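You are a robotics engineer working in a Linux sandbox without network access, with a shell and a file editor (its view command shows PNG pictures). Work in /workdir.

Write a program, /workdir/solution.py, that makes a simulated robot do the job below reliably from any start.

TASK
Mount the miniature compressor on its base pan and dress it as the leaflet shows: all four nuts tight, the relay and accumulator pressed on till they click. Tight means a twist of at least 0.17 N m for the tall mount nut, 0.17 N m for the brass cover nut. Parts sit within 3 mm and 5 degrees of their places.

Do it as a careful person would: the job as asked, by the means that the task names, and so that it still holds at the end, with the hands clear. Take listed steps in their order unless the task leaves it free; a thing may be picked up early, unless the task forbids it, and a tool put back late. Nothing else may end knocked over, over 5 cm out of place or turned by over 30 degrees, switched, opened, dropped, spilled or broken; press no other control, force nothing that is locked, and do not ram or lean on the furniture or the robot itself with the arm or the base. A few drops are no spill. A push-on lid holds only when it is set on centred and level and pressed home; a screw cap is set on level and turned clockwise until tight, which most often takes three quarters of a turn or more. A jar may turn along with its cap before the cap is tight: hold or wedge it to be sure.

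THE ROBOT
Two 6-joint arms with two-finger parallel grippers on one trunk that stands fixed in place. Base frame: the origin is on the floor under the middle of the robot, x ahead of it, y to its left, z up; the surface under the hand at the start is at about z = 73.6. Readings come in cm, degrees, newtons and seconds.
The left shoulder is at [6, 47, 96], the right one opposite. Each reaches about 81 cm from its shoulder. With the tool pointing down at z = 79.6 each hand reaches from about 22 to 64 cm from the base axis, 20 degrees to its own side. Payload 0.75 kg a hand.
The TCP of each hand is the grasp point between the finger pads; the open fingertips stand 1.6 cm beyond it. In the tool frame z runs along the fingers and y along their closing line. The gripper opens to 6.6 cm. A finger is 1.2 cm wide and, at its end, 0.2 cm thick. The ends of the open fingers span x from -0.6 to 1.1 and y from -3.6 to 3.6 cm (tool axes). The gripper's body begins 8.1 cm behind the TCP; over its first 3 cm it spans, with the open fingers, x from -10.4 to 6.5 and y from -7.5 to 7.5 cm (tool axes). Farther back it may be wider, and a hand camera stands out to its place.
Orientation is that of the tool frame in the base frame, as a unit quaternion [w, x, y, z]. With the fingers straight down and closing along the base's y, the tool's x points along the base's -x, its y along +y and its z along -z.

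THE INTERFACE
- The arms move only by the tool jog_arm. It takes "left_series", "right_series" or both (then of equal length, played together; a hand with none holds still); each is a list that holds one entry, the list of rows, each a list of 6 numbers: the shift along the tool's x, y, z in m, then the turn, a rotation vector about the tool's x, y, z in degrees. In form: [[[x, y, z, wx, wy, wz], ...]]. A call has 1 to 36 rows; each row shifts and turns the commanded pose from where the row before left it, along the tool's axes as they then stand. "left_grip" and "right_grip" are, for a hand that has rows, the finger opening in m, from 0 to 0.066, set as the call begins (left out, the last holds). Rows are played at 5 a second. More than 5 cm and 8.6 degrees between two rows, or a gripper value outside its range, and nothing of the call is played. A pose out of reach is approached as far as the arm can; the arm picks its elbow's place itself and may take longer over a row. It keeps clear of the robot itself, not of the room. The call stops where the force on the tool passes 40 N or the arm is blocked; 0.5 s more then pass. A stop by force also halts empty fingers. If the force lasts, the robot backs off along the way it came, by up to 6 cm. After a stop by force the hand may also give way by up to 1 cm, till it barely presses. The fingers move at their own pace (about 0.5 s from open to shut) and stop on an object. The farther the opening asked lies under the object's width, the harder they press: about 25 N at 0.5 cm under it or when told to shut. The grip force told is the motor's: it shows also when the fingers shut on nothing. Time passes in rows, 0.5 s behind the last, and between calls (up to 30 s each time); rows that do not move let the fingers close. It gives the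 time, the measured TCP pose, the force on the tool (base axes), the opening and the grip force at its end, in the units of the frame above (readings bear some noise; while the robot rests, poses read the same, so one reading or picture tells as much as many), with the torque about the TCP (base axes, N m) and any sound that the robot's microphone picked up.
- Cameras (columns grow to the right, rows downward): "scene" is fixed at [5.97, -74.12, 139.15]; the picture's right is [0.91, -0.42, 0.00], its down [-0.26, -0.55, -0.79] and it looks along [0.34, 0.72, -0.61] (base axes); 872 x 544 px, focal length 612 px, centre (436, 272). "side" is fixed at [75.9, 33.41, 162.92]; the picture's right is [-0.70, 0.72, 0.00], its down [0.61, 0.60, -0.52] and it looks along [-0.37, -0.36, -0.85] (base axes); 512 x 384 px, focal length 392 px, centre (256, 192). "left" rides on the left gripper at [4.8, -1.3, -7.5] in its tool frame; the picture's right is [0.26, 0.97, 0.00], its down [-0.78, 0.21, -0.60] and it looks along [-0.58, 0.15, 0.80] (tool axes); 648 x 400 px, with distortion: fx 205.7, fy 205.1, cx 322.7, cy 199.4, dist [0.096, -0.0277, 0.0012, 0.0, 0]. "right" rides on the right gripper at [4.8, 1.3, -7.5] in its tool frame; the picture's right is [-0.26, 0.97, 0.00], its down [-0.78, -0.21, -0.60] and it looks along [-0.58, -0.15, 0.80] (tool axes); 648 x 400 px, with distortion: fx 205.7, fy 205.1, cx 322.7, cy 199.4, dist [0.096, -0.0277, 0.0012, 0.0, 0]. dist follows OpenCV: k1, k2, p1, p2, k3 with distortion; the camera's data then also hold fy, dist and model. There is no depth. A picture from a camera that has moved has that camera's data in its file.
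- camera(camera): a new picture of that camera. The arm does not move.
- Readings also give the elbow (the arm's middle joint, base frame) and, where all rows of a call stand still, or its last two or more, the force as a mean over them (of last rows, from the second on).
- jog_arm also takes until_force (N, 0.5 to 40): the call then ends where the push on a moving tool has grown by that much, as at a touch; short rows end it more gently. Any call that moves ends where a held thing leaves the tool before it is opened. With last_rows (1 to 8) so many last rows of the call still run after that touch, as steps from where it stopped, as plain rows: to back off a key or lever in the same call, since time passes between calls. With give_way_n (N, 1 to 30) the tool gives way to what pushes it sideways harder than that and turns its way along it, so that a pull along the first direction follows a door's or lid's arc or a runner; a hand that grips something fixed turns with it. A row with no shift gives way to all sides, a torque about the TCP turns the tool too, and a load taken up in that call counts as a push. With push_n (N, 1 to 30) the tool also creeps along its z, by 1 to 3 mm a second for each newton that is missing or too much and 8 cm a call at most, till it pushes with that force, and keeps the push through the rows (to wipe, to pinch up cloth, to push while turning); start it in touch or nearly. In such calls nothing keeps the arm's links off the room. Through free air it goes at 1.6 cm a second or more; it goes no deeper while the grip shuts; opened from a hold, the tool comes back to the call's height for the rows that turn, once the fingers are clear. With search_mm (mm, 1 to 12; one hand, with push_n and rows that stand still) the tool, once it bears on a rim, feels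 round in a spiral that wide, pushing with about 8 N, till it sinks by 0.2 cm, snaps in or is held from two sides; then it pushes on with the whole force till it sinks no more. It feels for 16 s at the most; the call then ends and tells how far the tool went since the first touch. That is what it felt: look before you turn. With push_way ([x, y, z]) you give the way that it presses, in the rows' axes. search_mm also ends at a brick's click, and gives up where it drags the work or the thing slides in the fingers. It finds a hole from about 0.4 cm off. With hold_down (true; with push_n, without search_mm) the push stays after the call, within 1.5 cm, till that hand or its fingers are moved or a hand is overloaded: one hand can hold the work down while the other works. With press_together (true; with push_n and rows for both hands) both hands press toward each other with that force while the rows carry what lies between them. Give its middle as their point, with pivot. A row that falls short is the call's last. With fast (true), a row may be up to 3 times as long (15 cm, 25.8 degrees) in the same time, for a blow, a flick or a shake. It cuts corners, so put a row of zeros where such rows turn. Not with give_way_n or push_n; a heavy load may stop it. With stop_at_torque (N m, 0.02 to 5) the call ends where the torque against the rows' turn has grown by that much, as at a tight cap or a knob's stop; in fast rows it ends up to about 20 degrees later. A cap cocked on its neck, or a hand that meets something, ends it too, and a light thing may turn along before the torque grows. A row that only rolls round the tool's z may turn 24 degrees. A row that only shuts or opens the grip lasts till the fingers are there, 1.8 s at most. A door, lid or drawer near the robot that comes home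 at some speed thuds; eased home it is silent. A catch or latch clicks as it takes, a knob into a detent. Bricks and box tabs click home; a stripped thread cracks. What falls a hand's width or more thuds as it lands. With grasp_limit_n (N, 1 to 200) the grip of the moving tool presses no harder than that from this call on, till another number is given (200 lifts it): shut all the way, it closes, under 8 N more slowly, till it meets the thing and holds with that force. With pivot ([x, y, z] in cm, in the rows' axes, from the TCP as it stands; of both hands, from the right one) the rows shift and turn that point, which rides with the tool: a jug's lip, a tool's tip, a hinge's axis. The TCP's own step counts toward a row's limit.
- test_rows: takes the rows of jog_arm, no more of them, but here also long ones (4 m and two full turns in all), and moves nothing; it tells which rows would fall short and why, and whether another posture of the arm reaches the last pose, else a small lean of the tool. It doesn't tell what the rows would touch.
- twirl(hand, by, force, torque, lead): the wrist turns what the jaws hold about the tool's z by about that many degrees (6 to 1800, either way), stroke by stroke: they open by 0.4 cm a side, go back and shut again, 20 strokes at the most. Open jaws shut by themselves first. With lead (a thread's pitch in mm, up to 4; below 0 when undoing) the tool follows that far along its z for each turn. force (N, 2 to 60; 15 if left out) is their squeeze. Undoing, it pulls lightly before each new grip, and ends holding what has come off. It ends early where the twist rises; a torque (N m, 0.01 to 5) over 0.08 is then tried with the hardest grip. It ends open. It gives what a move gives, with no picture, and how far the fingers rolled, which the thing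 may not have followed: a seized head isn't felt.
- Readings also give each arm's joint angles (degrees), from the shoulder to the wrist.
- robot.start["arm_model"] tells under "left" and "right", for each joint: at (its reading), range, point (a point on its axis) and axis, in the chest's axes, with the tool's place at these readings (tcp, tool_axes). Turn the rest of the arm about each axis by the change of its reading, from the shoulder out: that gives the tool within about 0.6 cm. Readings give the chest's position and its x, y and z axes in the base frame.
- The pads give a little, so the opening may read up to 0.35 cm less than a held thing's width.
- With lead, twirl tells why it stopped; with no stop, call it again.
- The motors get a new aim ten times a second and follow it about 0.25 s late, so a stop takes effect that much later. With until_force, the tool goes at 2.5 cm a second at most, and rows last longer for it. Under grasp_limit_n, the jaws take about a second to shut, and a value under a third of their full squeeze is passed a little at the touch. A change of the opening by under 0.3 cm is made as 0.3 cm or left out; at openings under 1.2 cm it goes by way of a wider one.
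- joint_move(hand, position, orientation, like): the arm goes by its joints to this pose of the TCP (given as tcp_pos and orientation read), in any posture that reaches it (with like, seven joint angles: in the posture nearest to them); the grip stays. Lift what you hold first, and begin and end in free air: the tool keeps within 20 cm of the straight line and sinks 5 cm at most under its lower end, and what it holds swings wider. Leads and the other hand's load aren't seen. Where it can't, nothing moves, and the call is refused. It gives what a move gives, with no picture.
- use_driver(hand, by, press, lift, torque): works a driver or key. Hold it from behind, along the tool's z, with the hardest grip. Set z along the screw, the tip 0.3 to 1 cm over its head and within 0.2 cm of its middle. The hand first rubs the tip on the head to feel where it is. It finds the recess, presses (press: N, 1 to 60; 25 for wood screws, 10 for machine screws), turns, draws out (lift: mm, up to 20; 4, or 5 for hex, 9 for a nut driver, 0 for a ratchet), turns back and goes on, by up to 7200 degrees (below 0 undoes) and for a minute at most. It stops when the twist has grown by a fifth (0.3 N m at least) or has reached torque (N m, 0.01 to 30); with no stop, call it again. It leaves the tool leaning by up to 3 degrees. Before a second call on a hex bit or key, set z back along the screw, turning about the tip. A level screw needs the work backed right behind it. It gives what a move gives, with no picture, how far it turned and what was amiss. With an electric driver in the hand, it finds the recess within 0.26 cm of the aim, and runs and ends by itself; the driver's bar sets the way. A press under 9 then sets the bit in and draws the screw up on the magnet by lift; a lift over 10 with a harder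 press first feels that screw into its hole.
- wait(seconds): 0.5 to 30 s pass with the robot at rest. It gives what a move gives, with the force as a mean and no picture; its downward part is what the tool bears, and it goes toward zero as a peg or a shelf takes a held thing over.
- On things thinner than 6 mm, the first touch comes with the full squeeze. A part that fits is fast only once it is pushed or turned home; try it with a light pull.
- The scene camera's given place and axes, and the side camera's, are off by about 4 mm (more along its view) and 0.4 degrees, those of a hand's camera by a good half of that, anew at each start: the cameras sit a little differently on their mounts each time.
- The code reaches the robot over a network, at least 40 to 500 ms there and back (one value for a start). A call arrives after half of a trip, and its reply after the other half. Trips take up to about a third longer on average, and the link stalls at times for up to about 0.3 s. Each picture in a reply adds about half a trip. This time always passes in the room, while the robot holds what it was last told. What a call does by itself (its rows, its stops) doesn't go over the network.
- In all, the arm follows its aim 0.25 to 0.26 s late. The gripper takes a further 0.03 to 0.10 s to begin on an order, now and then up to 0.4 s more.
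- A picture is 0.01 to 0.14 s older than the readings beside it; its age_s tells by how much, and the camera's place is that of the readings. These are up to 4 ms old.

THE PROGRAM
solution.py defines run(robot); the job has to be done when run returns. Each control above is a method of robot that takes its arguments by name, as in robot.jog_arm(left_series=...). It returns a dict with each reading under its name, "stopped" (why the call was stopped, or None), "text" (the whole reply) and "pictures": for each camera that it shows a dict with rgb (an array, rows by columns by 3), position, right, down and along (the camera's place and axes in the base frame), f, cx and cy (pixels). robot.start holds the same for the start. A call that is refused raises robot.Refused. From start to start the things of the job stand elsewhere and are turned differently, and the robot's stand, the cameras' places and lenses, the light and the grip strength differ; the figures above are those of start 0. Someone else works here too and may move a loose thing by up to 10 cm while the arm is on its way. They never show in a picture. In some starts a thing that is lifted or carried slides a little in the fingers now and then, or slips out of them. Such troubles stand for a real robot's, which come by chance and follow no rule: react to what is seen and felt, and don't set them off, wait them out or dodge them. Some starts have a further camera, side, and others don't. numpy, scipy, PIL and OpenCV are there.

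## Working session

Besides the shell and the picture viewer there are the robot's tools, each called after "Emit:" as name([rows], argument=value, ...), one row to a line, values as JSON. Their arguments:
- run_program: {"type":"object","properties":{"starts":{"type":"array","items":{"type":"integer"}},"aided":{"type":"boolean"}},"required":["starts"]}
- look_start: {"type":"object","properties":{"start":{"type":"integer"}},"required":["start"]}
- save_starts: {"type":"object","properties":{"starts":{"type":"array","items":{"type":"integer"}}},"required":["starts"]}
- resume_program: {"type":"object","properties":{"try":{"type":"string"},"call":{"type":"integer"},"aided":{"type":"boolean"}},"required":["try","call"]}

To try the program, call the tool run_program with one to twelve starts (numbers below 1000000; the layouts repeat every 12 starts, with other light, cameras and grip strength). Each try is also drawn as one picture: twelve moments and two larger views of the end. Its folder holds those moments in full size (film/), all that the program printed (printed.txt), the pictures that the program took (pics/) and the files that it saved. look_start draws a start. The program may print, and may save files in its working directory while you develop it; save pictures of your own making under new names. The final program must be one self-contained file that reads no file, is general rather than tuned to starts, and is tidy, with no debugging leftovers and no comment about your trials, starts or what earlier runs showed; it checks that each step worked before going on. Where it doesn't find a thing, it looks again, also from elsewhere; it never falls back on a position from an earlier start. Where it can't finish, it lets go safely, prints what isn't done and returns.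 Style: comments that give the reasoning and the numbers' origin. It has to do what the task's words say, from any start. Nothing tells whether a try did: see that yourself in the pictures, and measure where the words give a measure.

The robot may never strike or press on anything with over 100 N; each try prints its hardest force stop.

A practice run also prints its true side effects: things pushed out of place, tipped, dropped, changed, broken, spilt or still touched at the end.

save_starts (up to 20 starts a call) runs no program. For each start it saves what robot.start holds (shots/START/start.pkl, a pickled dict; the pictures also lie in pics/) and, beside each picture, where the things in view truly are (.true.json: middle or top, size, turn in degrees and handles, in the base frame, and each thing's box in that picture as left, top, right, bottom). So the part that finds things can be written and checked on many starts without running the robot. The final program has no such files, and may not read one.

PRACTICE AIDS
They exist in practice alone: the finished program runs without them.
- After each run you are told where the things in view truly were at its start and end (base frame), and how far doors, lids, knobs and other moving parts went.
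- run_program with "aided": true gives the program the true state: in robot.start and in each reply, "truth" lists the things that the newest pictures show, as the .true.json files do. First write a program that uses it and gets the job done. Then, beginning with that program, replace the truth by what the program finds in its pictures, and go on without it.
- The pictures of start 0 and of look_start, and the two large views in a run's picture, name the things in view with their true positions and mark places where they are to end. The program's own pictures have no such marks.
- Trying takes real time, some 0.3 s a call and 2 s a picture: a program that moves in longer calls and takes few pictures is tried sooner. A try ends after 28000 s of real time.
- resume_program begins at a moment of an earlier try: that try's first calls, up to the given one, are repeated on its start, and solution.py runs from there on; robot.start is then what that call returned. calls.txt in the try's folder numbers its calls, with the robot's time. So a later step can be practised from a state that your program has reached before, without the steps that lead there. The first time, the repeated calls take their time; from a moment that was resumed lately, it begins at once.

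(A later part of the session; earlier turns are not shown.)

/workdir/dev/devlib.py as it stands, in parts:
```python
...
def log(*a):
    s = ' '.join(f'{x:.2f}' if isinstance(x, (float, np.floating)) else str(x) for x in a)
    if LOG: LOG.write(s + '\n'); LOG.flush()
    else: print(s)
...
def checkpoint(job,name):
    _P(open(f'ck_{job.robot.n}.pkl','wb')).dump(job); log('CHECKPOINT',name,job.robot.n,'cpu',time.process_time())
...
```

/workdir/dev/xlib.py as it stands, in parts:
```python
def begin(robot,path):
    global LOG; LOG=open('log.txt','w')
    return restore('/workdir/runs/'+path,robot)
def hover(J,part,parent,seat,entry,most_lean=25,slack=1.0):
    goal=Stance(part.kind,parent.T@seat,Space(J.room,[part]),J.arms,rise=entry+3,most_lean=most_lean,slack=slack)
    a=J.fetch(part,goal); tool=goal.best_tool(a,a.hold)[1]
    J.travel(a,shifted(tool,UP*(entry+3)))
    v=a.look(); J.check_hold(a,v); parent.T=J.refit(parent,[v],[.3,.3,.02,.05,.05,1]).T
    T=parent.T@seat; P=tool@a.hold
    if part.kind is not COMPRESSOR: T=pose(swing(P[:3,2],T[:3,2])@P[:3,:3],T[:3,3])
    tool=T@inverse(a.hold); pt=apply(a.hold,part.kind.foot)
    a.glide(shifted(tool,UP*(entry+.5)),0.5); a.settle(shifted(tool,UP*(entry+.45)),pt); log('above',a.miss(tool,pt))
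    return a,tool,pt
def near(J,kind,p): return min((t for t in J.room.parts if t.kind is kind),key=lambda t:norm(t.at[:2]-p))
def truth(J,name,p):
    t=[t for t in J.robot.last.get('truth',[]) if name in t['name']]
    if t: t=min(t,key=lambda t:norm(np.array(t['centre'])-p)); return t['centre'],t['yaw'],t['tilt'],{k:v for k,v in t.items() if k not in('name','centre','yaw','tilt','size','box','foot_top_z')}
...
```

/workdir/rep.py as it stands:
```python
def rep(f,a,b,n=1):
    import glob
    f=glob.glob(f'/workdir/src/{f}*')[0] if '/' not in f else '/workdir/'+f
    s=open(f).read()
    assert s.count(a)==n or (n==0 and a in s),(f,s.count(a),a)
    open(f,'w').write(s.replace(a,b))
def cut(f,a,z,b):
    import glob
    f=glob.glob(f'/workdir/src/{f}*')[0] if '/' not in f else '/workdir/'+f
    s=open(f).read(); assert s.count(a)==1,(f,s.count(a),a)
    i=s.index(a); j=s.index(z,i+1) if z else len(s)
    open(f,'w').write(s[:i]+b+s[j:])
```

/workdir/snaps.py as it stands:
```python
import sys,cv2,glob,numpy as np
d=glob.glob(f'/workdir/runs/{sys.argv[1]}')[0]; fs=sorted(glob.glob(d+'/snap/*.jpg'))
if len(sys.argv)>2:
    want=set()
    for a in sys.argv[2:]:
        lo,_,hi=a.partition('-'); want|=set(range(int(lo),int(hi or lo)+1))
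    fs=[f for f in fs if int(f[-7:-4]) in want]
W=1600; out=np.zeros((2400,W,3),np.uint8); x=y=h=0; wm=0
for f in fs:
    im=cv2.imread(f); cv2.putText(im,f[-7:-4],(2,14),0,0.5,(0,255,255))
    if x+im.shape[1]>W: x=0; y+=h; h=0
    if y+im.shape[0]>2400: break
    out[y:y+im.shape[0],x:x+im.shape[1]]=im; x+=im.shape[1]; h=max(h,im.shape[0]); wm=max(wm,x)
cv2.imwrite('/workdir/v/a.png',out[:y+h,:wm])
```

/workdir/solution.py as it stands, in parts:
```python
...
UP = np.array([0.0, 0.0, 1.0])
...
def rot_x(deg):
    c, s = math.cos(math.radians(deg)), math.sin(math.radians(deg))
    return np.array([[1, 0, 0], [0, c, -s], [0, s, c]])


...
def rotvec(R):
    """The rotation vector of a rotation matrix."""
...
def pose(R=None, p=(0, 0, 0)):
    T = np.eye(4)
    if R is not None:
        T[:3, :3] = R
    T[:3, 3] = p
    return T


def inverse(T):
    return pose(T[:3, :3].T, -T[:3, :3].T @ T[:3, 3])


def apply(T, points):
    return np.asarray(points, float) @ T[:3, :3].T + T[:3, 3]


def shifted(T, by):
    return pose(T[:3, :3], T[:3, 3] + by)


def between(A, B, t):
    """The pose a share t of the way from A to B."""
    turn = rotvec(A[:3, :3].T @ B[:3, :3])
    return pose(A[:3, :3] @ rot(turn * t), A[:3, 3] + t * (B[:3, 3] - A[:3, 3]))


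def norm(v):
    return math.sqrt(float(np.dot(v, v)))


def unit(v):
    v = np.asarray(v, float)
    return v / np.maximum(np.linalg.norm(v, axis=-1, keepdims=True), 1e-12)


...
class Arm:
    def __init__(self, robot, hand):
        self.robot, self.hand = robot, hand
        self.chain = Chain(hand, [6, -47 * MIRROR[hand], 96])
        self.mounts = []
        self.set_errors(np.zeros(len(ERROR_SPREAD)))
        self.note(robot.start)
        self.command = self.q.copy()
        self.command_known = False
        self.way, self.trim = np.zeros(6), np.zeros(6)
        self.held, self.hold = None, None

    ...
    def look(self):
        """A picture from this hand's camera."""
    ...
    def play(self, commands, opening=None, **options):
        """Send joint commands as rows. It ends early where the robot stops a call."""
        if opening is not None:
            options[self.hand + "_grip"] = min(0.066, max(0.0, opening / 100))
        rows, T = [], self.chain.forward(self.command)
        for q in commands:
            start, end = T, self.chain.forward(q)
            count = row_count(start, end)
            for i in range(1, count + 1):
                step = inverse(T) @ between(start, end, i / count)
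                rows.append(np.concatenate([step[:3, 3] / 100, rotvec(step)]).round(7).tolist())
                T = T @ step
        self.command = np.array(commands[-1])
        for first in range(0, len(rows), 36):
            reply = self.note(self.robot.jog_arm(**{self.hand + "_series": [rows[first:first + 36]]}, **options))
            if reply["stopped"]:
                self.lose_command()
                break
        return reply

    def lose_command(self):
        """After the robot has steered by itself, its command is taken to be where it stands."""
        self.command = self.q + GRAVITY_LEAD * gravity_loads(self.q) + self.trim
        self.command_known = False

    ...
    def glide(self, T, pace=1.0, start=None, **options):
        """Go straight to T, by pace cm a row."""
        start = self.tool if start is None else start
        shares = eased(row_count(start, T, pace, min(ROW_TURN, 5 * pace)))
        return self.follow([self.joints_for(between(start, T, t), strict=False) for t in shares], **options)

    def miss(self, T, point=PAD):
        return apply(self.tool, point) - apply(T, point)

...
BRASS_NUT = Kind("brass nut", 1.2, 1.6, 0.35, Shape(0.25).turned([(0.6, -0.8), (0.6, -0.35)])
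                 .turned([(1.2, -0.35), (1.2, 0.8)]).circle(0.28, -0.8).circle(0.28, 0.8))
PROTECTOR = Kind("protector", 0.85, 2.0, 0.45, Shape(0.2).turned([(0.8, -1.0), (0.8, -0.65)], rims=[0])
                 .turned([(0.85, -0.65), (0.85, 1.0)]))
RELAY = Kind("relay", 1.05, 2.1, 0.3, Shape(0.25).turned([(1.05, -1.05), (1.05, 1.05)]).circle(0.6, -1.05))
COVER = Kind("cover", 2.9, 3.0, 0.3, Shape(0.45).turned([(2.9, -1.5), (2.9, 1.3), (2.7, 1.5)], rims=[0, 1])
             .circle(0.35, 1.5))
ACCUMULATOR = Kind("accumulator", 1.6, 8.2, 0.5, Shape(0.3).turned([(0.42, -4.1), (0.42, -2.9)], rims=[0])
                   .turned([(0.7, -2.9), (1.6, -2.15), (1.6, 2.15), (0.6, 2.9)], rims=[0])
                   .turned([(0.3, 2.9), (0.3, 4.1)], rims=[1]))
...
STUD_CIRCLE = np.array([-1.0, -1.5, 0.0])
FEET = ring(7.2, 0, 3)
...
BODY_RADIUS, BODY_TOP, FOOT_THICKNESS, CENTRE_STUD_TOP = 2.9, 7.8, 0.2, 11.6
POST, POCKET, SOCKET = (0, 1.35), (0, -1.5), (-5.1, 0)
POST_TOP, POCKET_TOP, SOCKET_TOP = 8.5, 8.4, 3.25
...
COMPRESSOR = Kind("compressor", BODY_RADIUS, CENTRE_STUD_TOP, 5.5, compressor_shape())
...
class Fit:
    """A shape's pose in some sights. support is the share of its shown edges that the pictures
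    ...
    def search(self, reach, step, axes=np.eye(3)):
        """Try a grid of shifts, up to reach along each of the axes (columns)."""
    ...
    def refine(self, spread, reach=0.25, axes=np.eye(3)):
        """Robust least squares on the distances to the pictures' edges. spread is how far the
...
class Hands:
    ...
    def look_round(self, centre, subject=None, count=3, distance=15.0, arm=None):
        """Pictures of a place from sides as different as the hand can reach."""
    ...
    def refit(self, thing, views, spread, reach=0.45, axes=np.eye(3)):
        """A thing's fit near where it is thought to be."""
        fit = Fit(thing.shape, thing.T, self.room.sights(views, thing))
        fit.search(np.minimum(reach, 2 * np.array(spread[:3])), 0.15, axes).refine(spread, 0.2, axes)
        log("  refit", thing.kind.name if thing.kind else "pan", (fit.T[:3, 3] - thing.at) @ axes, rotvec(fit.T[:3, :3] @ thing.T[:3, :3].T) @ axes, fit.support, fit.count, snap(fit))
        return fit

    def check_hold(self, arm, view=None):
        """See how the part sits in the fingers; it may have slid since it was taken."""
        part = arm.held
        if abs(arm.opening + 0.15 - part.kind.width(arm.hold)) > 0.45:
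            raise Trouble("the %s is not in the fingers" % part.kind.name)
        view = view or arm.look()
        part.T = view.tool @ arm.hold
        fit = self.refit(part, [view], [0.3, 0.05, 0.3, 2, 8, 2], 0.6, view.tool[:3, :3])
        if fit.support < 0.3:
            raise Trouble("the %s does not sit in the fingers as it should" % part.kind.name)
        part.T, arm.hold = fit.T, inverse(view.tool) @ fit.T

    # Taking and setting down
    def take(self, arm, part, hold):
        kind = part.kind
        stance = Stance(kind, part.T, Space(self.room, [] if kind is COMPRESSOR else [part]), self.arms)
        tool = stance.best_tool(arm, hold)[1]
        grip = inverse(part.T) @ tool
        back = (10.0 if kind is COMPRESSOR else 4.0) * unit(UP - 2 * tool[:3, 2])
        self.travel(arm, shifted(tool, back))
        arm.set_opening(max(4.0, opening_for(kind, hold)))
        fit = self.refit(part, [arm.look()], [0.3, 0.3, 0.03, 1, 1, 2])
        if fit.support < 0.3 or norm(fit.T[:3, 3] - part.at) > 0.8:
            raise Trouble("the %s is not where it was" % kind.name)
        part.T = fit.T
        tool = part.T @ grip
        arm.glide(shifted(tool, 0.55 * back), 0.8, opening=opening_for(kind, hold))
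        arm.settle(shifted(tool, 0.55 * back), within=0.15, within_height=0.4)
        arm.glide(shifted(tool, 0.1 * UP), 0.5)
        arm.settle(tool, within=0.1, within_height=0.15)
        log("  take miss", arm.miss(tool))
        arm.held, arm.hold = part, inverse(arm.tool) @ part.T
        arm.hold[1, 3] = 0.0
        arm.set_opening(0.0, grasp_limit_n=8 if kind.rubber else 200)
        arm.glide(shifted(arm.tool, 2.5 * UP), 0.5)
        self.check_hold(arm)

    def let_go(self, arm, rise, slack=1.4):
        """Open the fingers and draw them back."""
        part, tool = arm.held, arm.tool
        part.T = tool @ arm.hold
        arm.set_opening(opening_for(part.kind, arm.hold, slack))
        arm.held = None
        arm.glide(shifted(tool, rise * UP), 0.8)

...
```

View /workdir/v/a.png

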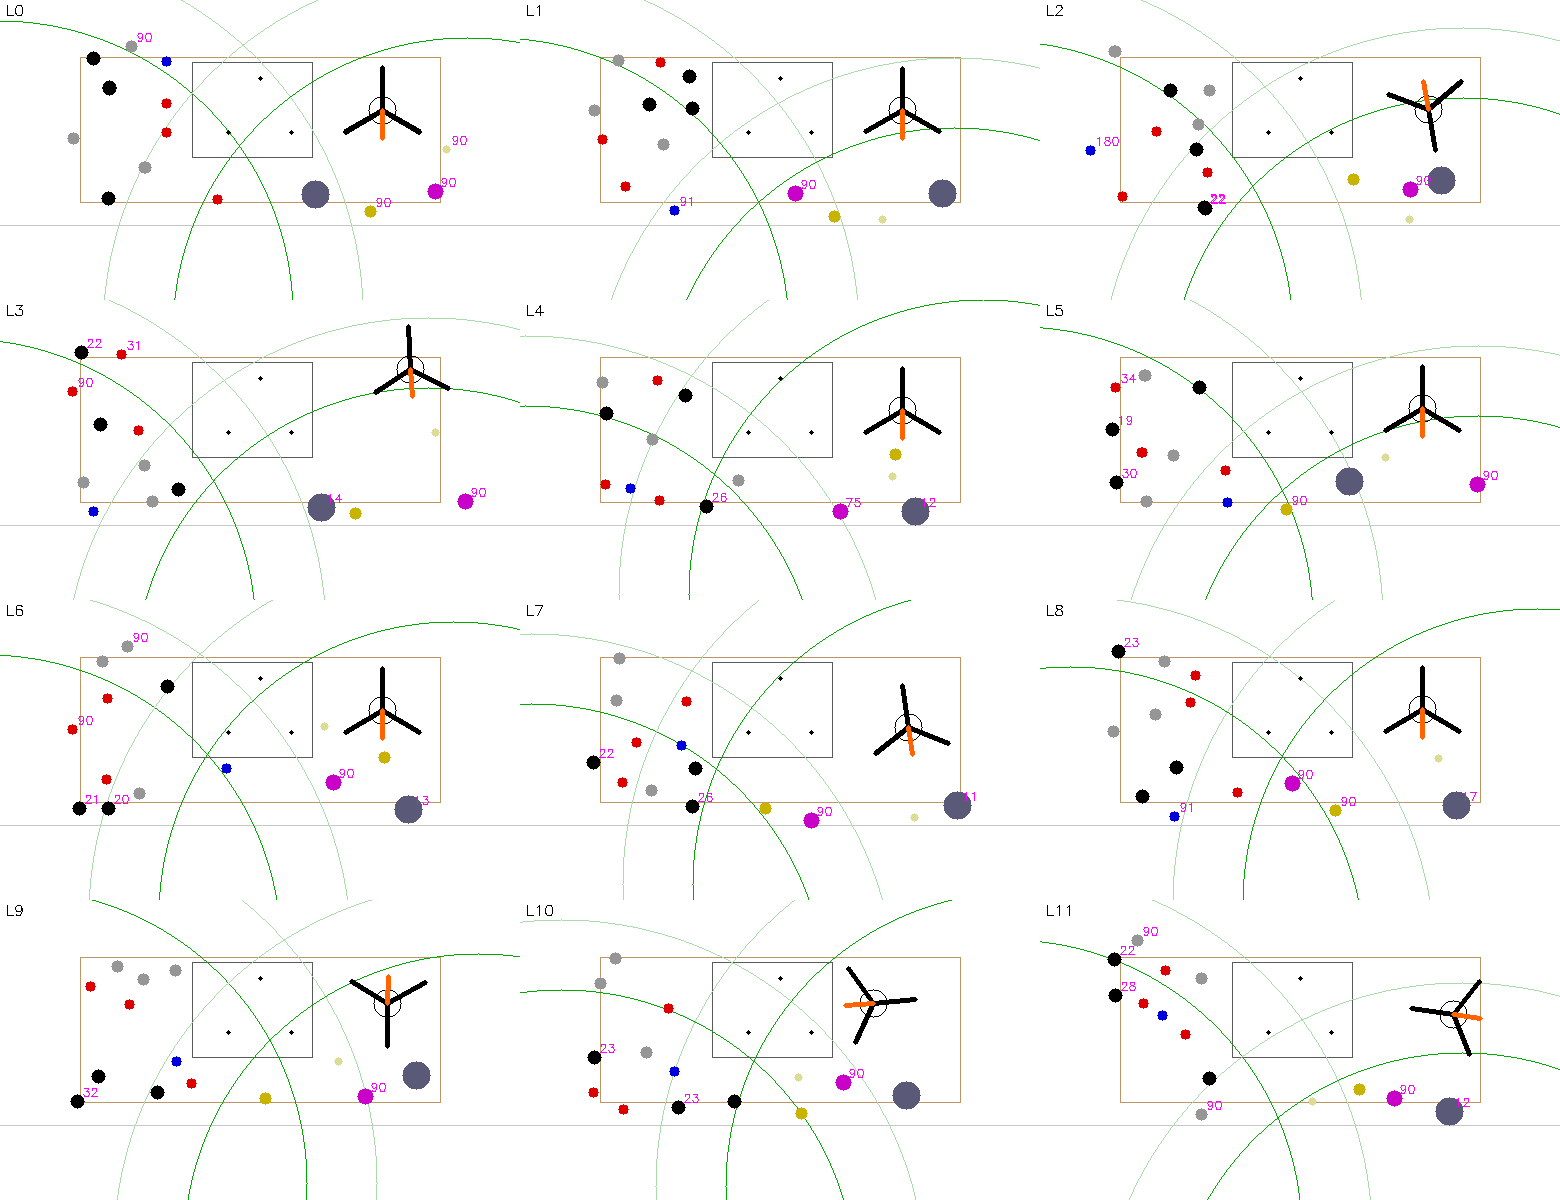

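```bash
cd /workdir && python3 - <<'E'
from rep import *
rep('50','POST, POCKET, SOCKET = (0, 1.35)','POST, POCKET, SOCKET = (0, 1.5)')
rep('70','''        part.T, arm.hold = fit.T, inverse(view.tool) @ fit.T
''','''        # One picture misjudges the part's distance by up to 2 mm, but alike each time. So while
        # nothing has slid, the distance is kept as it was taken, and the misjudgement is noted.
        sight, shift = unit(part.at - view.eye), fit.T[:3, 3] - part.at
        if norm(np.cross(shift, sight)) < 0.12:
            arm.depth_error = shift @ sight
        part.T = shifted(fit.T, -arm.depth_error * sight)
        arm.hold = inverse(view.tool) @ part.T
''')
rep('70','''        arm.held, arm.hold = part, inverse(arm.tool) @ part.T
''','''        arm.held, arm.hold, arm.depth_error = part, inverse(arm.tool) @ part.T, 0.0
''')
rep('30','self.held, self.hold = None, None','self.held, self.hold, self.depth_error = None, None, 0.0')
rep('dev/xlib.py','[.3,.3,.02,.05,.05,1]','[.04,.04,.02,.05,.05,.2]')
E
cat > dev/e12.py <<'E'
def run(robot):
    J=begin(robot,'017_start7/ck_411.pkl'); R=J.room; a=J.arms[1]; m=a.held
    J.let_go(a,3,0.7); m.T=R.pan.T@pose(None,STUD_CIRCLE+FEET[2]+UP*6.2)
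    c=near(J,COMPRESSOR,[0,0])
    V=J.look_round(c.at+6*UP,c,4,16); c.T=J.refit(c,V,[.3,.3,.3,1,1,2]).T; log('comp in pan',inverse(R.pan.T)@c.T)
    m=near(J,ACCUMULATOR,[0,0]); V=J.look_round(m.at,m); T=m.T
    for R_ in (rot_x(0),rot_x(180)):
        m.T=T@pose(R_); f=J.refit(m,V,[.3,.3,.3,3,3,3]); log('acc',f.gain,f.support)
    m.T=f.T
    for kind,name,seat,entry in ((ACCUMULATOR,'accum',[-5.1,0,6.4],1.05),(PROTECTOR,'protector',[0,-1.5,9.0],0.45),(RELAY,'relay',[0,1.5,8.85],0.7)):
        m=near(J,kind,[0,0])
        a,tool,pt=hover(J,m,c,pose(None,seat),entry,most_lean=56 if kind is ACCUMULATOR else 25)
        checkpoint(J,'above '+name)
        for h in np.arange(entry,-2.1,-0.3):
            r=a.glide(shifted(tool,UP*h),0.2,start=shifted(tool,UP*(h+.3)),free=False); log('h',h,a.miss(tool,pt),a.force,a.opening,truth(J,name,c.at)[::2])
            if a.force[2]>(28 if kind in(ACCUMULATOR,RELAY) else 18) or r['stopped']: break
        a.glide(a.tool,free=False)
        J.let_go(a,5,1.0); m.T=J.refit(m,[a.look()],[.3,.3,.3,2,2,2]).T; log(apply(inverse(c.T),m.at),truth(J,name,c.at),truth(J,'miniat',c.at))
        checkpoint(J,name)
E
cat src/*.py dev/devlib.py dev/xlib.py dev/e12.py > solution.py
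```

```text
(no output)
```

Emit:
resume_program(try="017_start7", call=411, aided=true)

```text
start 7: the program crashed; ended at 835 s after 9 calls; force stops 0; side effects: none; picture: runs/019_start7/film.png
truly, at the start (base frame, cm): miniature compressor middle [41.6, -39.4, 81.3], turned -96.0 degrees; black rubber mount middle [42.7, 4.0, 76.4], turned 0.0 degrees; red rubber bush middle [50.5, 14.3, 76.3], turned -109.0 degrees; black rubber mount middle [48.6, 23.5, 76.0], turned -47.0 degrees; red rubber bush middle [43.5, 18.9, 76.3], turned 150.0 degrees; black rubber mount middle [35.4, 6.4, 76.0], turned -133.0 degrees; red rubber bush middle [56.0, 2.6, 76.3], turned -103.0 degrees; overload protector middle [22.6, -36.1, 75.6], turned 17.0 degrees; round terminal cover middle [22.8, -44.9, 76.6], turned 163.0 degrees; tall mount nut middle [59.7, 16.0, 76.8], turned -11.0 degrees; tall mount nut middle [40.4, 13.7, 76.8], turned -144.0 degrees; tall mount nut middle [67.7, 13.4, 76.8], turned -30.0 degrees; suction accumulator middle [26.8, -16.0, 76.1], turned 177.0 degrees; blue start relay middle [47.8, 5.7, 76.5], turned 105.0 degrees; brass cover nut middle [31.4, -7.6, 75.4], turned 174.0 degrees; beige kit board middle [46.0, -14.2, 75.7], turned -104.0 degrees
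truly, at the end (base frame, cm): miniature compressor middle [50.1, -15.3, 84.3], turned -104.0 degrees; black rubber mount middle [46.9, -8.1, 77.6], turned -46.0 degrees; red rubber bush middle [47.0, -8.0, 79.6], turned -105.0 degrees; black rubber mount middle [55.8, -16.8, 77.6], turned 139.0 degrees; red rubber bush middle [43.9, -20.1, 79.6], turned 136.0 degrees; black rubber mount middle [43.8, -20.1, 77.6], turned -32.0 degrees; red rubber bush middle [55.9, -16.7, 79.6], turned 160.0 degrees; overload protector middle [22.6, -36.1, 75.6], turned 17.0 degrees; round terminal cover middle [22.7, -44.9, 76.6], turned 163.0 degrees; tall mount nut middle [59.6, 16.0, 76.8], turned -11.0 degrees; tall mount nut middle [43.8, -20.1, 81.7], turned 162.0 degrees; tall mount nut middle [67.7, 13.4, 76.8], turned -30.0 degrees; suction accumulator middle [26.8, -16.0, 76.1], turned 177.0 degrees; blue start relay middle [47.8, 5.7, 76.5], turned 105.0 degrees; brass cover nut middle [31.4, -7.6, 75.4], turned 174.0 degrees; base pan middle [50.2, -13.7, 78.3], turned -104.0 degrees
Traceback (most recent call last):
  File "solution.py", line 1332, in run
    V=J.look_round(c.at+6*UP,c,4,16); c.T=J.refit(c,V,[.3,.3,.3,1,1,2]).T; log('comp in pan',inverse(R.pan.T)@c.T)
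  File "solution.py", line 1110, in look_round
    self.travel(arm, tools.pop())
    ~~~~~~~~~~~^^^^^^^^^^^^^^^^^^
  File "solution.py", line 1074, in travel
    self.travel_joints(arm, np.clip(arm.joints_for(T, strict=False), JOINT_LOW - 5, JOINT_HIGH + 3))
    ~~~~~~~~~~~~~~~~~~^^^^^^^^^^^^^^^^^^^^^^^^^^^^^^^^^^^^^^^^^^^^^^^^^^^^^^^^^^^^^^^^^^^^^^^^^^^^^^
  File "solution.py", line 1065, in travel_joints
    if arm.follow(self.way_to(arm, goal))["stopped"]:
       ~~~~~~~~~~^^^^^^^^^^^^^^^^^^^^^^^^
  File "solution.py", line 373, in follow
    reply = self.play(commands, **options)
  File "solution.py", line 346, in play
    reply = self.note(self.robot.jog_arm(**{self.hand + "_series": [rows[first:first + 36]]}, **options))
                      ~~~~~~~~~~~~~~~~~~^^^^^^^^^^^^^^^^^^^^^^^^^^^^^^^^^^^^^^^^^^^^^^^^^^^^^^^^^^^^^^^^
  File "solution.py", line 1276, in call
    try: r=getattr(self._r,name)(**kw)
           ~~~~~~~~~~~~~~~~~~~~~^^^^^^
Refused: row 36 steps farther than a row can; nothing moved
```

```bash
cd /workdir && python3 - <<'E'
from rep import *
rep('30','''            for i in range(1, count + 1):
                step = inverse(T) @ between(start, end, i / count)
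                rows.append(np.concatenate([step[:3, 3] / 100, rotvec(step)]).round(7).tolist())
                T = T @ step
''','''            for i in range(1, count + 1):
                before, T = T, between(start, end, i / count)
                step = inverse(before) @ T
                rows.append(np.concatenate([step[:3, 3] / 100, rotvec(step)]).round(7).tolist())
''')
E
./lg 019_start7 | tail -5
cat src/*.py dev/devlib.py dev/xlib.py dev/e12.py > solution.py
```

```text
# 413 j r 6 822.30 [43.73, -20.0, 87.34] F [1.2, 0.1, -2.9] w 3.22 0.00 
# 414 j r 12 825.50 [43.88, -14.93, 89.57] F [4.8, 3.2, -1.3] w 3.22 0.10 
# 416 j r 17 830.00 [45.08, -19.61, 88.71] F [2.8, 1.7, -2.2] w 3.22 0.00 
# 418 j r 16 834.40 [49.56, -18.6, 90.57] F [-4.0, -1.9, 0.0] w 3.22 0.10 
 REFUSED j row 36 steps farther than a row can; nothing moved
```

Emit:
resume_program(try="017_start7", call=411, aided=true)

```text
start 7: the program ran to its end; ended at 1067 s after 123 calls; force stops 0; side effects: none; picture: runs/020_start7/film.png
truly, at the start (base frame, cm): miniature compressor middle [41.6, -39.4, 81.3], turned -96.0 degrees; black rubber mount middle [42.7, 4.0, 76.4], turned 0.0 degrees; red rubber bush middle [50.5, 14.3, 76.3], turned -109.0 degrees; black rubber mount middle [48.6, 23.5, 76.0], turned -47.0 degrees; red rubber bush middle [43.5, 18.9, 76.3], turned 150.0 degrees; black rubber mount middle [35.4, 6.4, 76.0], turned -133.0 degrees; red rubber bush middle [56.0, 2.6, 76.3], turned -103.0 degrees; overload protector middle [22.6, -36.1, 75.6], turned 17.0 degrees; round terminal cover middle [22.8, -44.9, 76.6], turned 163.0 degrees; tall mount nut middle [59.7, 16.0, 76.8], turned -11.0 degrees; tall mount nut middle [40.4, 13.7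, 76.8], turned -144.0 degrees; tall mount nut middle [67.7, 13.4, 76.8], turned -30.0 degrees; suction accumulator middle [26.8, -16.0, 76.1], turned 177.0 degrees; blue start relay middle [47.8, 5.7, 76.5], turned 105.0 degrees; brass cover nut middle [31.4, -7.6, 75.4], turned 174.0 degrees; beige kit board middle [46.0, -14.2, 75.7], turned -104.0 degrees
truly, at the end (base frame, cm): miniature compressor middle [50.3, -15.2, 84.3], turned -104.0 degrees; black rubber mount middle [47.1, -8.0, 77.6], turned -46.0 degrees; red rubber bush middle [47.1, -7.9, 79.6], turned -107.0 degrees; black rubber mount middle [56.0, -16.7, 77.6], turned 139.0 degrees; red rubber bush middle [44.1, -20.0, 79.6], turned 135.0 degrees; black rubber mount middle [44.0, -20.0, 77.6], turned -32.0 degrees; red rubber bush middle [56.0, -16.7, 79.6], turned 159.0 degrees; overload protector middle [48.4, -16.5, 87.5], turned 22.0 degrees; round terminal cover middle [22.8, -44.9, 76.6], turned 163.0 degrees; tall mount nut middle [59.7, 16.0, 76.8], turned -11.0 degrees; tall mount nut middle [44.0, -20.0, 81.7], turned 162.0 degrees; tall mount nut middle [67.7, 13.5, 76.8], turned -30.0 degrees; suction accumulator middle [44.0, -13.6, 85.0], turned -121.0 degrees; blue start relay middle [49.4, -13.5, 87.4], turned 88.0 degrees; brass cover nut middle [31.4, -7.6, 75.4], turned 174.0 degrees; base pan middle [50.4, -13.6, 78.3], turned -104.0 degrees
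```

```bash
cd /workdir && ./lg 020_start7 | grep -v '^# .*[0-9] $' | cut -c1-260; python3 snaps.py 020_start7
```

```text
 refit compressor [-0.07 -0.02 0.01] [0.23 0.38 0.49] 0.70 658 snap1
comp in pan [[ 1. -0.01 0.01 -1.17]
 [ 0.01 1. -0. -1.6 ]
 [-0.01 0. 1. 3.15]
 [ 0. 0. 0. 1. ]]
 refit accumulator [0.06 0.08 0.12] [-1.82 0.07 -0.16] 0.56 385 snap2
acc 101.31 0.56
 refit accumulator [0.07 0.07 0.12] [-2. 0.11 -0.38] 0.66 365 snap3
acc 130.42 0.66
LEG accumulator [ 27.17 -16.2 76.26] right [-0.77 0. -0.64] goal [ 44.2 -14.21 85.03] [ 0.01 -0. 1. ] cpu 1.20
 refit accumulator [ 0.08 -0. -0. ] [ 0.03 -0. -0.49] 0.62 156 snap4
 take miss [ 0.04 -0.01 0.05]
 refit accumulator [ 0.01 -0.01 0.01] [ 0.13 1.08 -0.16] 0.62 122 snap5
 refit accumulator [-0.01 0. 0.01] [-0.07 -0.56 0.08] 0.61 122 snap6
 refit compressor [-0. -0.01 0. ] [0. 0. 0.02] 0.67 125 snap7
above [0.04 0. 1.38]
CHECKPOINT above accum 447 cpu 1.40
h 1.05 [-0.02 -0.02 1.12] [ 2. 2.1 -0.4] 3.05 ([43.9, -13.9, 86.0], 0)
h 0.75 [-0.01 0.1 0.86] [-2.6 -4.7 0.2] 3.05 ([43.9, -13.8, 85.8], 0)
h 0.45 [-0. 0.12 0.85] [-4.9 -5.9 4.1] 3.05 ([43.9, -13.8, 85.8], 0)
h 0.15 [-0.08 0.08 0.31] [-1.2 -1. 1. ] 3.05 ([43.8, -13.8, 85.2], 1)
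h -0.15 [-0.05 0.1 0.17] [-0.6 1.9 4.6] 3.05 ([43.8, -13.8, 85.1], 0)
h -0.45 [-0.03 0.11 0.16] [-3. -1.3 7.6] 3.05 ([43.8, -13.7, 85.1], 0)
h -0.75 [-0.02 0.11 0.15] [-3.5 0.5 11.7] 3.05 ([43.8, -13.7, 85.1], 1)
h -1.05 [-0.01 0.11 0.15] [-5.1 -1.4 13.6] 3.05 ([43.8, -13.7, 85.1], 1)
h -1.35 [0.01 0.13 0.14] [-8. -4.6 18.4] 3.05 ([43.8, -13.7, 85.1], 1)
h -1.65 [0.02 0.14 0.14] [-6.9 -2.8 20.3] 3.05 ([43.8, -13.7, 85.1], 1)
# 458 j r 4 918.40 [43.23, -13.51, 86.26] F [-8.7, -2.6, 22.0] w 3.05 33.00 | heard: snap
h -1.95 [0.03 0.08 0.02] [-8.7 -2.6 22. ] 3.05 ([43.8, -13.7, 85.0], 1)
 refit accumulator [-0.05 0.09 0.12] [ 0.02 -0.14 0. ] 0.75 104 snap8
[-5.25 0.18 6.56] ([43.8, -13.8, 85.0], -121.0, 0, {}) ([50.1, -15.3, 84.3], -104.0, 0, {'handles': [[48.9, -15.0, 84.0]]})
CHECKPOINT accum 462 cpu 1.50
LEG protector [ 22.72 -36.44 75.27] right [ 0.17 0. -0.98] goal [ 48.79 -16.94 87.58] [ 0.01 -0. 1. ] cpu 1.87
 refit protector [ 0.18 0.14 -0. ] [-0.03 0.33 0. ] 0.67 60 snap9
 take miss [-0.01 0. 0.06]
 refit protector [-0.03 -0.01 -0.15] [-0. 0.23 -0. ] 0.69 41 snap10
 refit protector [0.6 0.13 0.62] [ 0.15 -0.95 0.07] 0.50 48 snap11
 refit compressor [ 0.02 -0. 0. ] [-0. 0. -0.05] 0.54 88 snap12
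above [-0.06 0.08 1.41]
CHECKPOINT above protector 484 cpu 2.14
h 0.45 [-0.01 0.09 1.4 ] [-12.7 -8.6 29.7] 1.57 ([48.9, -16.1, 89.8], 1)
 refit protector [-0.41 -0.44 0.52] [-0.42 -0.17 0.01] 0.55 54 snap13
[-0.36 -1.95 10.93] ([48.4, -16.6, 87.5], 22.0, 59, {}) ([50.2, -15.3, 84.3], -104.0, 0, {'handles': [[49.0, -15.0, 84.0]]})
CHECKPOINT protector 489 cpu 2.20
LEG relay [48.3 5.26 76.58] left [-0.17 0. -0.98] stop [37.8 -0.47 76.5 ] [ 0. -0. 1.] cpu 2.58
 refit relay [ 0.03 0.03 -0. ] [0.08 0.11 0. ] 0.72 56 snap14
 take miss [ 0.02 -0.06 -0.01]
 refit relay [-0.07 -0. 0.11] [-0.39 1.99 0.07] 0.72 37 snap15
 set down miss [-0.11 0.02 0.08]
LEG relay [37.69 -0.45 76.58] right [-0.17 0. -0.98] goal [ 49.55 -14.04 87.44] [ 0.01 -0. 1. ] cpu 3.06
 refit relay [ 0.06 0.06 -0. ] [-0.17 0.12 0. ] 0.72 56 snap16
 take miss [-0.08 -0.04 0.05]
 refit relay [-0. -0.01 -0.04] [-0.51 0.01 0.09] 0.77 34 snap17
 refit relay [-0.06 -0.01 0.08] [ 0.21 4.06 -0.06] 0.76 36 snap18
 refit compressor [ 0.15 0.11 -0. ] [ 0.01 -0. -0.03] 0.57 141 snap19
above [-0.04 -0.03 1. ]
CHECKPOINT above relay 520 cpu 3.26
h 0.70 [-0.06 -0.03 0.56] [ 1.5 1.9 -0.2] 1.93 ([49.3, -13.6, 88.0], 4)
h 0.40 [0.04 0.04 0.61] [-1.3 -1.4 1.9] 1.93 ([49.3, -13.5, 88.0], 4)
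h 0.10 [0.1 0.01 0.48] [-4.1 -2.9 5.6] 1.93 ([49.4, -13.5, 87.9], 5)
h -0.20 [0.11 0.02 0.46] [-8.8 -6.3 10.6] 1.93 ([49.4, -13.5, 87.8], 5)
h -0.50 [0.12 0.02 0.46] [-5.2 -5.2 13.6] 1.93 ([49.4, -13.5, 87.8], 5)
h -0.80 [0.12 0.03 0.45] [-6.6 -4.9 17.4] 1.93 ([49.4, -13.5, 87.8], 5)
h -1.10 [0.14 0.07 0.42] [-7. -5.9 20.5] 1.93 ([49.4, -13.5, 87.8], 3)
h -1.40 [0.17 0.1 0.19] [-8. -6.2 19.6] 1.96 ([49.4, -13.5, 87.6], 2)
# 529 j r 4 1058.00 [49.47, -13.55, 88.77] F [-7.1, -5.8, 21.7] w 1.96 32.80 | heard: snap
h -1.70 [ 0.2 0.12 -0.08] [-7.1 -5.8 21.7] 1.96 ([49.4, -13.5, 87.4], 3)
h -2.00 [ 0.21 0.13 -0.09] [-8.3 -7.4 25.7] 1.96 ([49.4, -13.5, 87.4], 3)
 refit relay [ 0.02 0.05 -0.15] [-0.73 0.6 0. ] 0.68 28 snap20
[0.15 1.7 8.63] ([49.4, -13.5, 87.4], 88.0, 3, {}) ([50.3, -15.2, 84.3], -104.0, 0, {'handles': [[49.0, -14.9, 84.0]]})
CHECKPOINT relay 534 cpu 3.36
```

```bash
cd /workdir && python3 snaps.py 020_start7 1-3 9-13 17-20; ./lg 020_start7 472 489 | cut -c1-200
```

```text
# 472 j r 28 950.70 [48.69, -15.95, 92.69] F [-6.7, -5.5, -1.7] w 1.54 32.90 
 refit protector [0.6 0.13 0.62] [ 0.15 -0.95 0.07] 0.50 48 snap11
 refit compressor [ 0.02 -0. 0. ] [-0. 0. -0.05] 0.54 88 snap12
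# 474 j r 7 953.30 [49.13, -15.83, 91.17] F [-12.0, -10.3, 4.1] w 1.54 33.20 
# 475 j r 4 954.90 [49.15, -15.83, 91.12] F [-12.0, -9.6, 11.3] w 1.54 33.10 
# 476 j r 4 956.40 [49.16, -15.84, 91.13] F [-3.2, -3.5, 18.9] w 1.57 33.30 
# 477 j r 4 958.00 [49.17, -15.83, 91.13] F [-8.9, -7.6, 17.5] w 1.57 33.00 
# 478 j r 4 959.50 [49.17, -15.83, 91.12] F [-9.7, -7.1, 19.3] w 1.54 33.00 
# 479 j r 4 961.10 [49.19, -15.82, 91.12] F [-12.3, -8.9, 20.0] w 1.54 33.30 
# 480 j r 4 962.60 [49.2, -15.81, 91.12] F [-11.6, -9.6, 21.5] w 1.54 33.20 
# 481 j r 4 964.20 [49.21, -15.8, 91.07] F [-8.2, -5.2, 24.8] w 1.57 33.10 
# 482 j r 4 965.70 [49.2, -15.8, 91.07] F [-12.8, -8.6, 20.9] w 1.54 32.90 
# 483 j r 4 967.30 [49.21, -15.8, 91.07] F [-8.1, -4.8, 21.4] w 1.57 33.10 
# 484 j r 4 968.80 [49.22, -15.79, 91.06] F [-11.8, -8.0, 22.1] w 1.57 32.90 
above [-0.06 0.08 1.41]
CHECKPOINT above protector 484 cpu 2.14
# 485 j r 4 970.40 [49.25, -15.78, 91.05] F [-12.7, -8.6, 29.7] w 1.57 32.80 
h 0.45 [-0.01 0.09 1.4 ] [-12.7 -8.6 29.7] 1.57 ([48.9, -16.1, 89.8], 1)
# 486 j r 3 971.80 [49.24, -15.78, 91.06] F [-13.4, -9.1, 18.6] w 1.57 33.40 
# 487 j r 4 {'right_grip': 0.027} 974.60 [49.1, -15.76, 90.9] F [-5.6, -3.1, -1.4] w 2.66 0.10 
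# 488 j r 9 977.10 [49.65, -15.68, 94.67] F [-3.1, -1.5, 0.0] w 2.66 0.10 
 refit protector [-0.41 -0.44 0.52] [-0.42 -0.17 0.01] 0.55 54 snap13
[-0.36 -1.95 10.93] ([48.4, -16.6, 87.5], 22.0, 59, {}) ([50.2, -15.3, 84.3], -104.0, 0, {'handles': [[49.0, -15.0, 84.0]]})
CHECKPOINT protector 489 cpu 2.20
LEG relay [48.3 5.26 76.58] left [-0.17 0. -0.98] stop [37.8 -0.47 76.5 ] [ 0. -0. 1.] cpu 2.58
```

View /workdir/v/a.png

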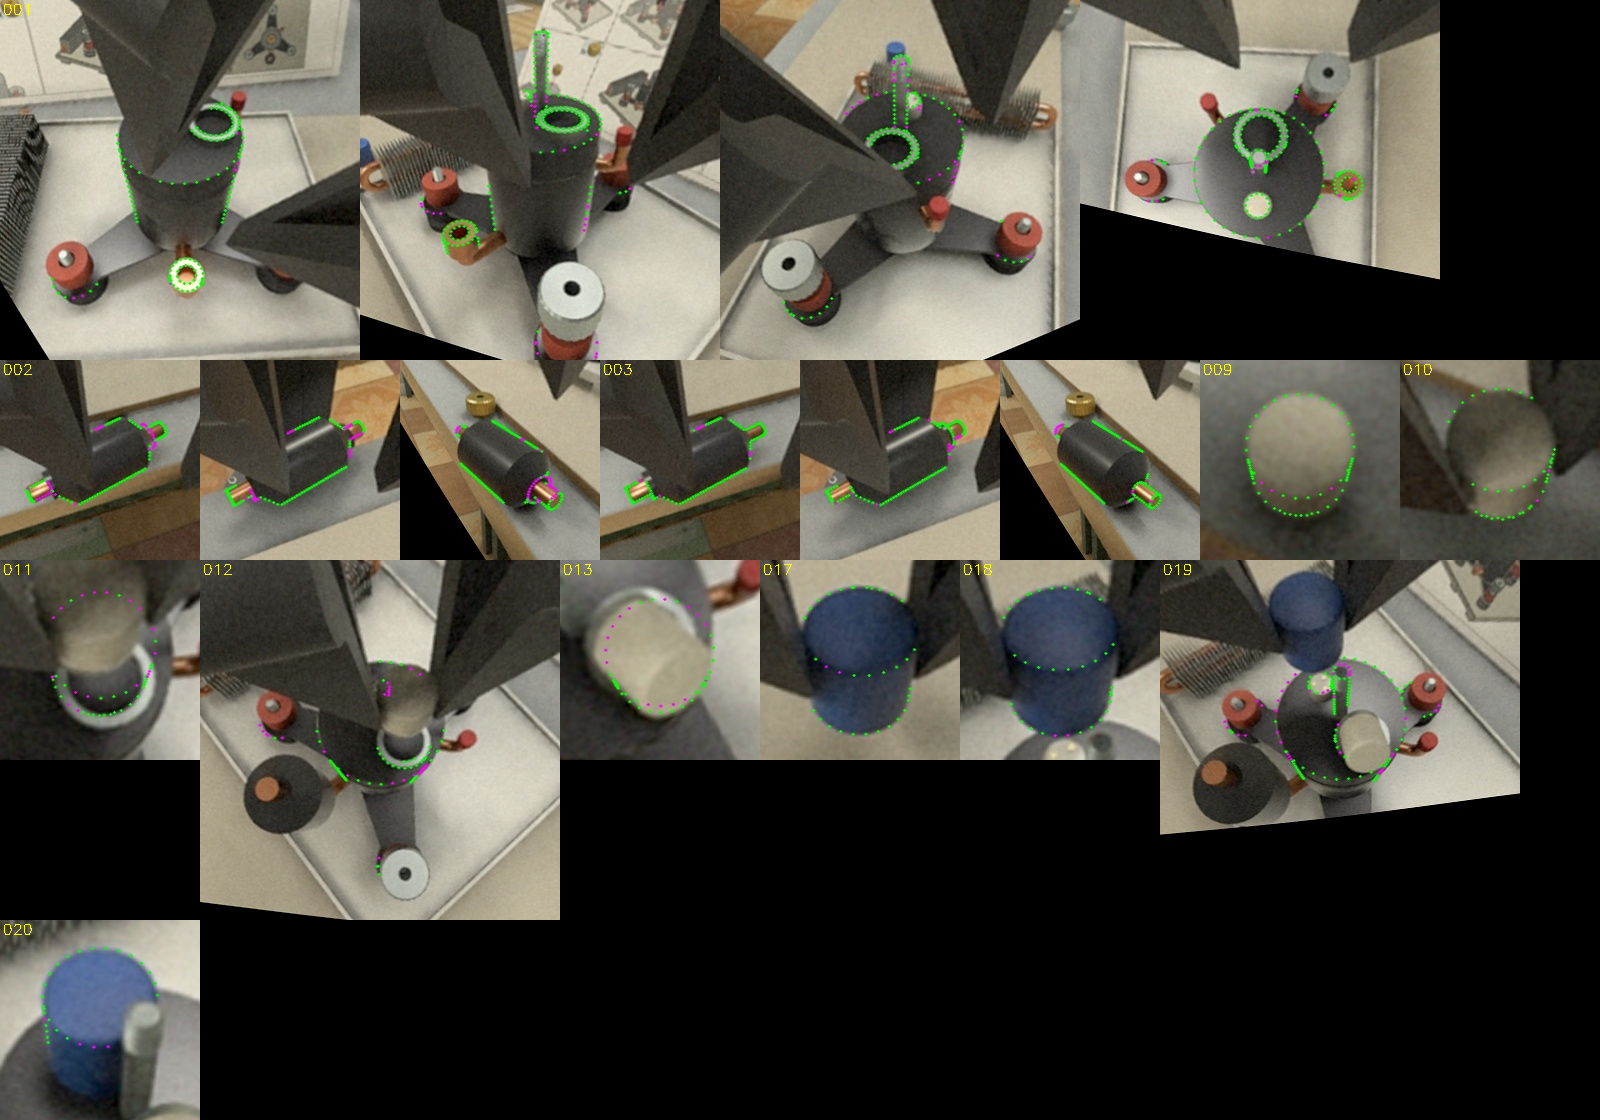

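```bash
cd /workdir && python3 - <<'E'
from rep import *
cut('70','''        """A thing's fit near where''','''        log("  refit"''','''        """A thing's fit near where it is thought to be. Other edges may mimic its own, so a fit
        farther off has to be clearly the better one."""
        sights = self.room.sights(views, thing)
        fit = Fit(thing.shape, thing.T, sights).refine(spread, 0.15, axes)
        moved = Fit(thing.shape, thing.T, sights).search(np.minimum(reach, 2 * np.array(spread[:3])), 0.15, axes)
        distance = norm(moved.T[:3, 3] - thing.at)
        if distance and moved.refine(spread, 0.15, axes).support > fit.support + 0.15 * distance:
            fit = moved
''')
E
cat > dev/e12.py <<'E'
def run(robot):
    J=begin(robot,'020_start7/ck_462.pkl'); R=J.room
    c=near(J,COMPRESSOR,[0,0])
    for kind,name,seat,entry in ((PROTECTOR,'protector',[0,-1.5,8.8],0.65),(RELAY,'relay',[0,1.5,8.85],0.7),(COVER,'terminal',[0,0,9.3],3.8),(BRASS_NUT,'brass',[0,0,11.6],0.8)):
        m=near(J,kind,[0,0])
        if kind is not BRASS_NUT: V=J.look_round(c.at+7*UP,c,3,16); c.T=J.refit(c,V,[.2,.2,.05,.3,.3,1]).T
        a,tool,pt=hover(J,m,c,pose(None,seat),entry,most_lean=5 if kind is BRASS_NUT else 25)
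        checkpoint(J,'above '+name)
        for h in np.arange(entry,-2.1,-0.3):
            r=a.glide(shifted(tool,UP*h),0.2,start=shifted(tool,UP*(h+.3)),free=False); log('h',h,a.miss(tool,pt),a.force,a.opening,truth(J,name,c.at)[::2])
            if a.force[2]>(28 if kind in(ACCUMULATOR,RELAY) else 6) or r['stopped'] or 'snap' in r['text']: break
        if kind in(PROTECTOR,COVER) and a.miss(tool,pt)[2]>0.2:
            r=a.play([a.command]*2,push_n=10,search_mm=2,push_way=(-a.tool[2,:3]).tolist()); a.lose_command(); log('search',a.miss(tool,pt),a.force,truth(J,name,c.at)[::2])
        else: a.glide(a.tool,free=False)
        if kind is BRASS_NUT: checkpoint(J,'brass on'); break
        J.let_go(a,5,1.0); m.T=J.refit(m,[a.look()],[.3,.3,.3,2,2,2]).T; log(apply(inverse(c.T),m.at),truth(J,name,c.at),truth(J,'miniat',c.at))
        checkpoint(J,name)
E
cat src/*.py dev/devlib.py dev/xlib.py dev/e12.py > solution.py
```

```text
(no output)
```

Emit:
resume_program(try="020_start7", call=462, aided=true)

```text
start 7: the program ran to its end; ended at 1219 s after 147 calls; force stops 0; side effects: terminal nut is still touched; picture: runs/021_start7/film.png
truly, at the start (base frame, cm): miniature compressor middle [41.6, -39.4, 81.3], turned -96.0 degrees; black rubber mount middle [42.7, 4.0, 76.4], turned 0.0 degrees; red rubber bush middle [50.5, 14.3, 76.3], turned -109.0 degrees; black rubber mount middle [48.6, 23.5, 76.0], turned -47.0 degrees; red rubber bush middle [43.5, 18.9, 76.3], turned 150.0 degrees; black rubber mount middle [35.4, 6.4, 76.0], turned -133.0 degrees; red rubber bush middle [56.0, 2.6, 76.3], turned -103.0 degrees; overload protector middle [22.6, -36.1, 75.6], turned 17.0 degrees; round terminal cover middle [22.8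, -44.9, 76.6], turned 163.0 degrees; tall mount nut middle [59.7, 16.0, 76.8], turned -11.0 degrees; tall mount nut middle [40.4, 13.7, 76.8], turned -144.0 degrees; tall mount nut middle [67.7, 13.4, 76.8], turned -30.0 degrees; suction accumulator middle [26.8, -16.0, 76.1], turned 177.0 degrees; blue start relay middle [47.8, 5.7, 76.5], turned 105.0 degrees; brass cover nut middle [31.4, -7.6, 75.4], turned 174.0 degrees; beige kit board middle [46.0, -14.2, 75.7], turned -104.0 degrees
truly, at the end (base frame, cm): miniature compressor middle [50.2, -15.3, 84.3], turned -104.0 degrees; black rubber mount middle [47.0, -8.1, 77.6], turned -46.0 degrees; red rubber bush middle [47.0, -8.0, 79.6], turned -105.0 degrees; black rubber mount middle [55.9, -16.7, 77.6], turned 139.0 degrees; red rubber bush middle [44.0, -20.1, 79.6], turned 136.0 degrees; black rubber mount middle [43.9, -20.1, 77.6], turned -32.0 degrees; red rubber bush middle [55.9, -16.7, 79.6], turned 160.0 degrees; overload protector middle [48.6, -16.4, 87.4], turned 93.0 degrees; round terminal cover middle [49.0, -15.0, 87.8], turned -89.0 degrees; tall mount nut middle [59.7, 16.0, 76.8], turned -11.0 degrees; tall mount nut middle [43.9, -20.1, 81.7], turned 163.0 degrees; tall mount nut middle [67.7, 13.4, 76.8], turned -30.0 degrees; suction accumulator middle [43.9, -13.7, 85.0], turned -121.0 degrees; blue start relay middle [49.3, -13.5, 87.4], turned 90.0 degrees; brass cover nut middle [48.9, -15.0, 90.7], turned 29.0 degrees; base pan middle [50.3, -13.7, 78.3], turned -104.0 degrees
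```

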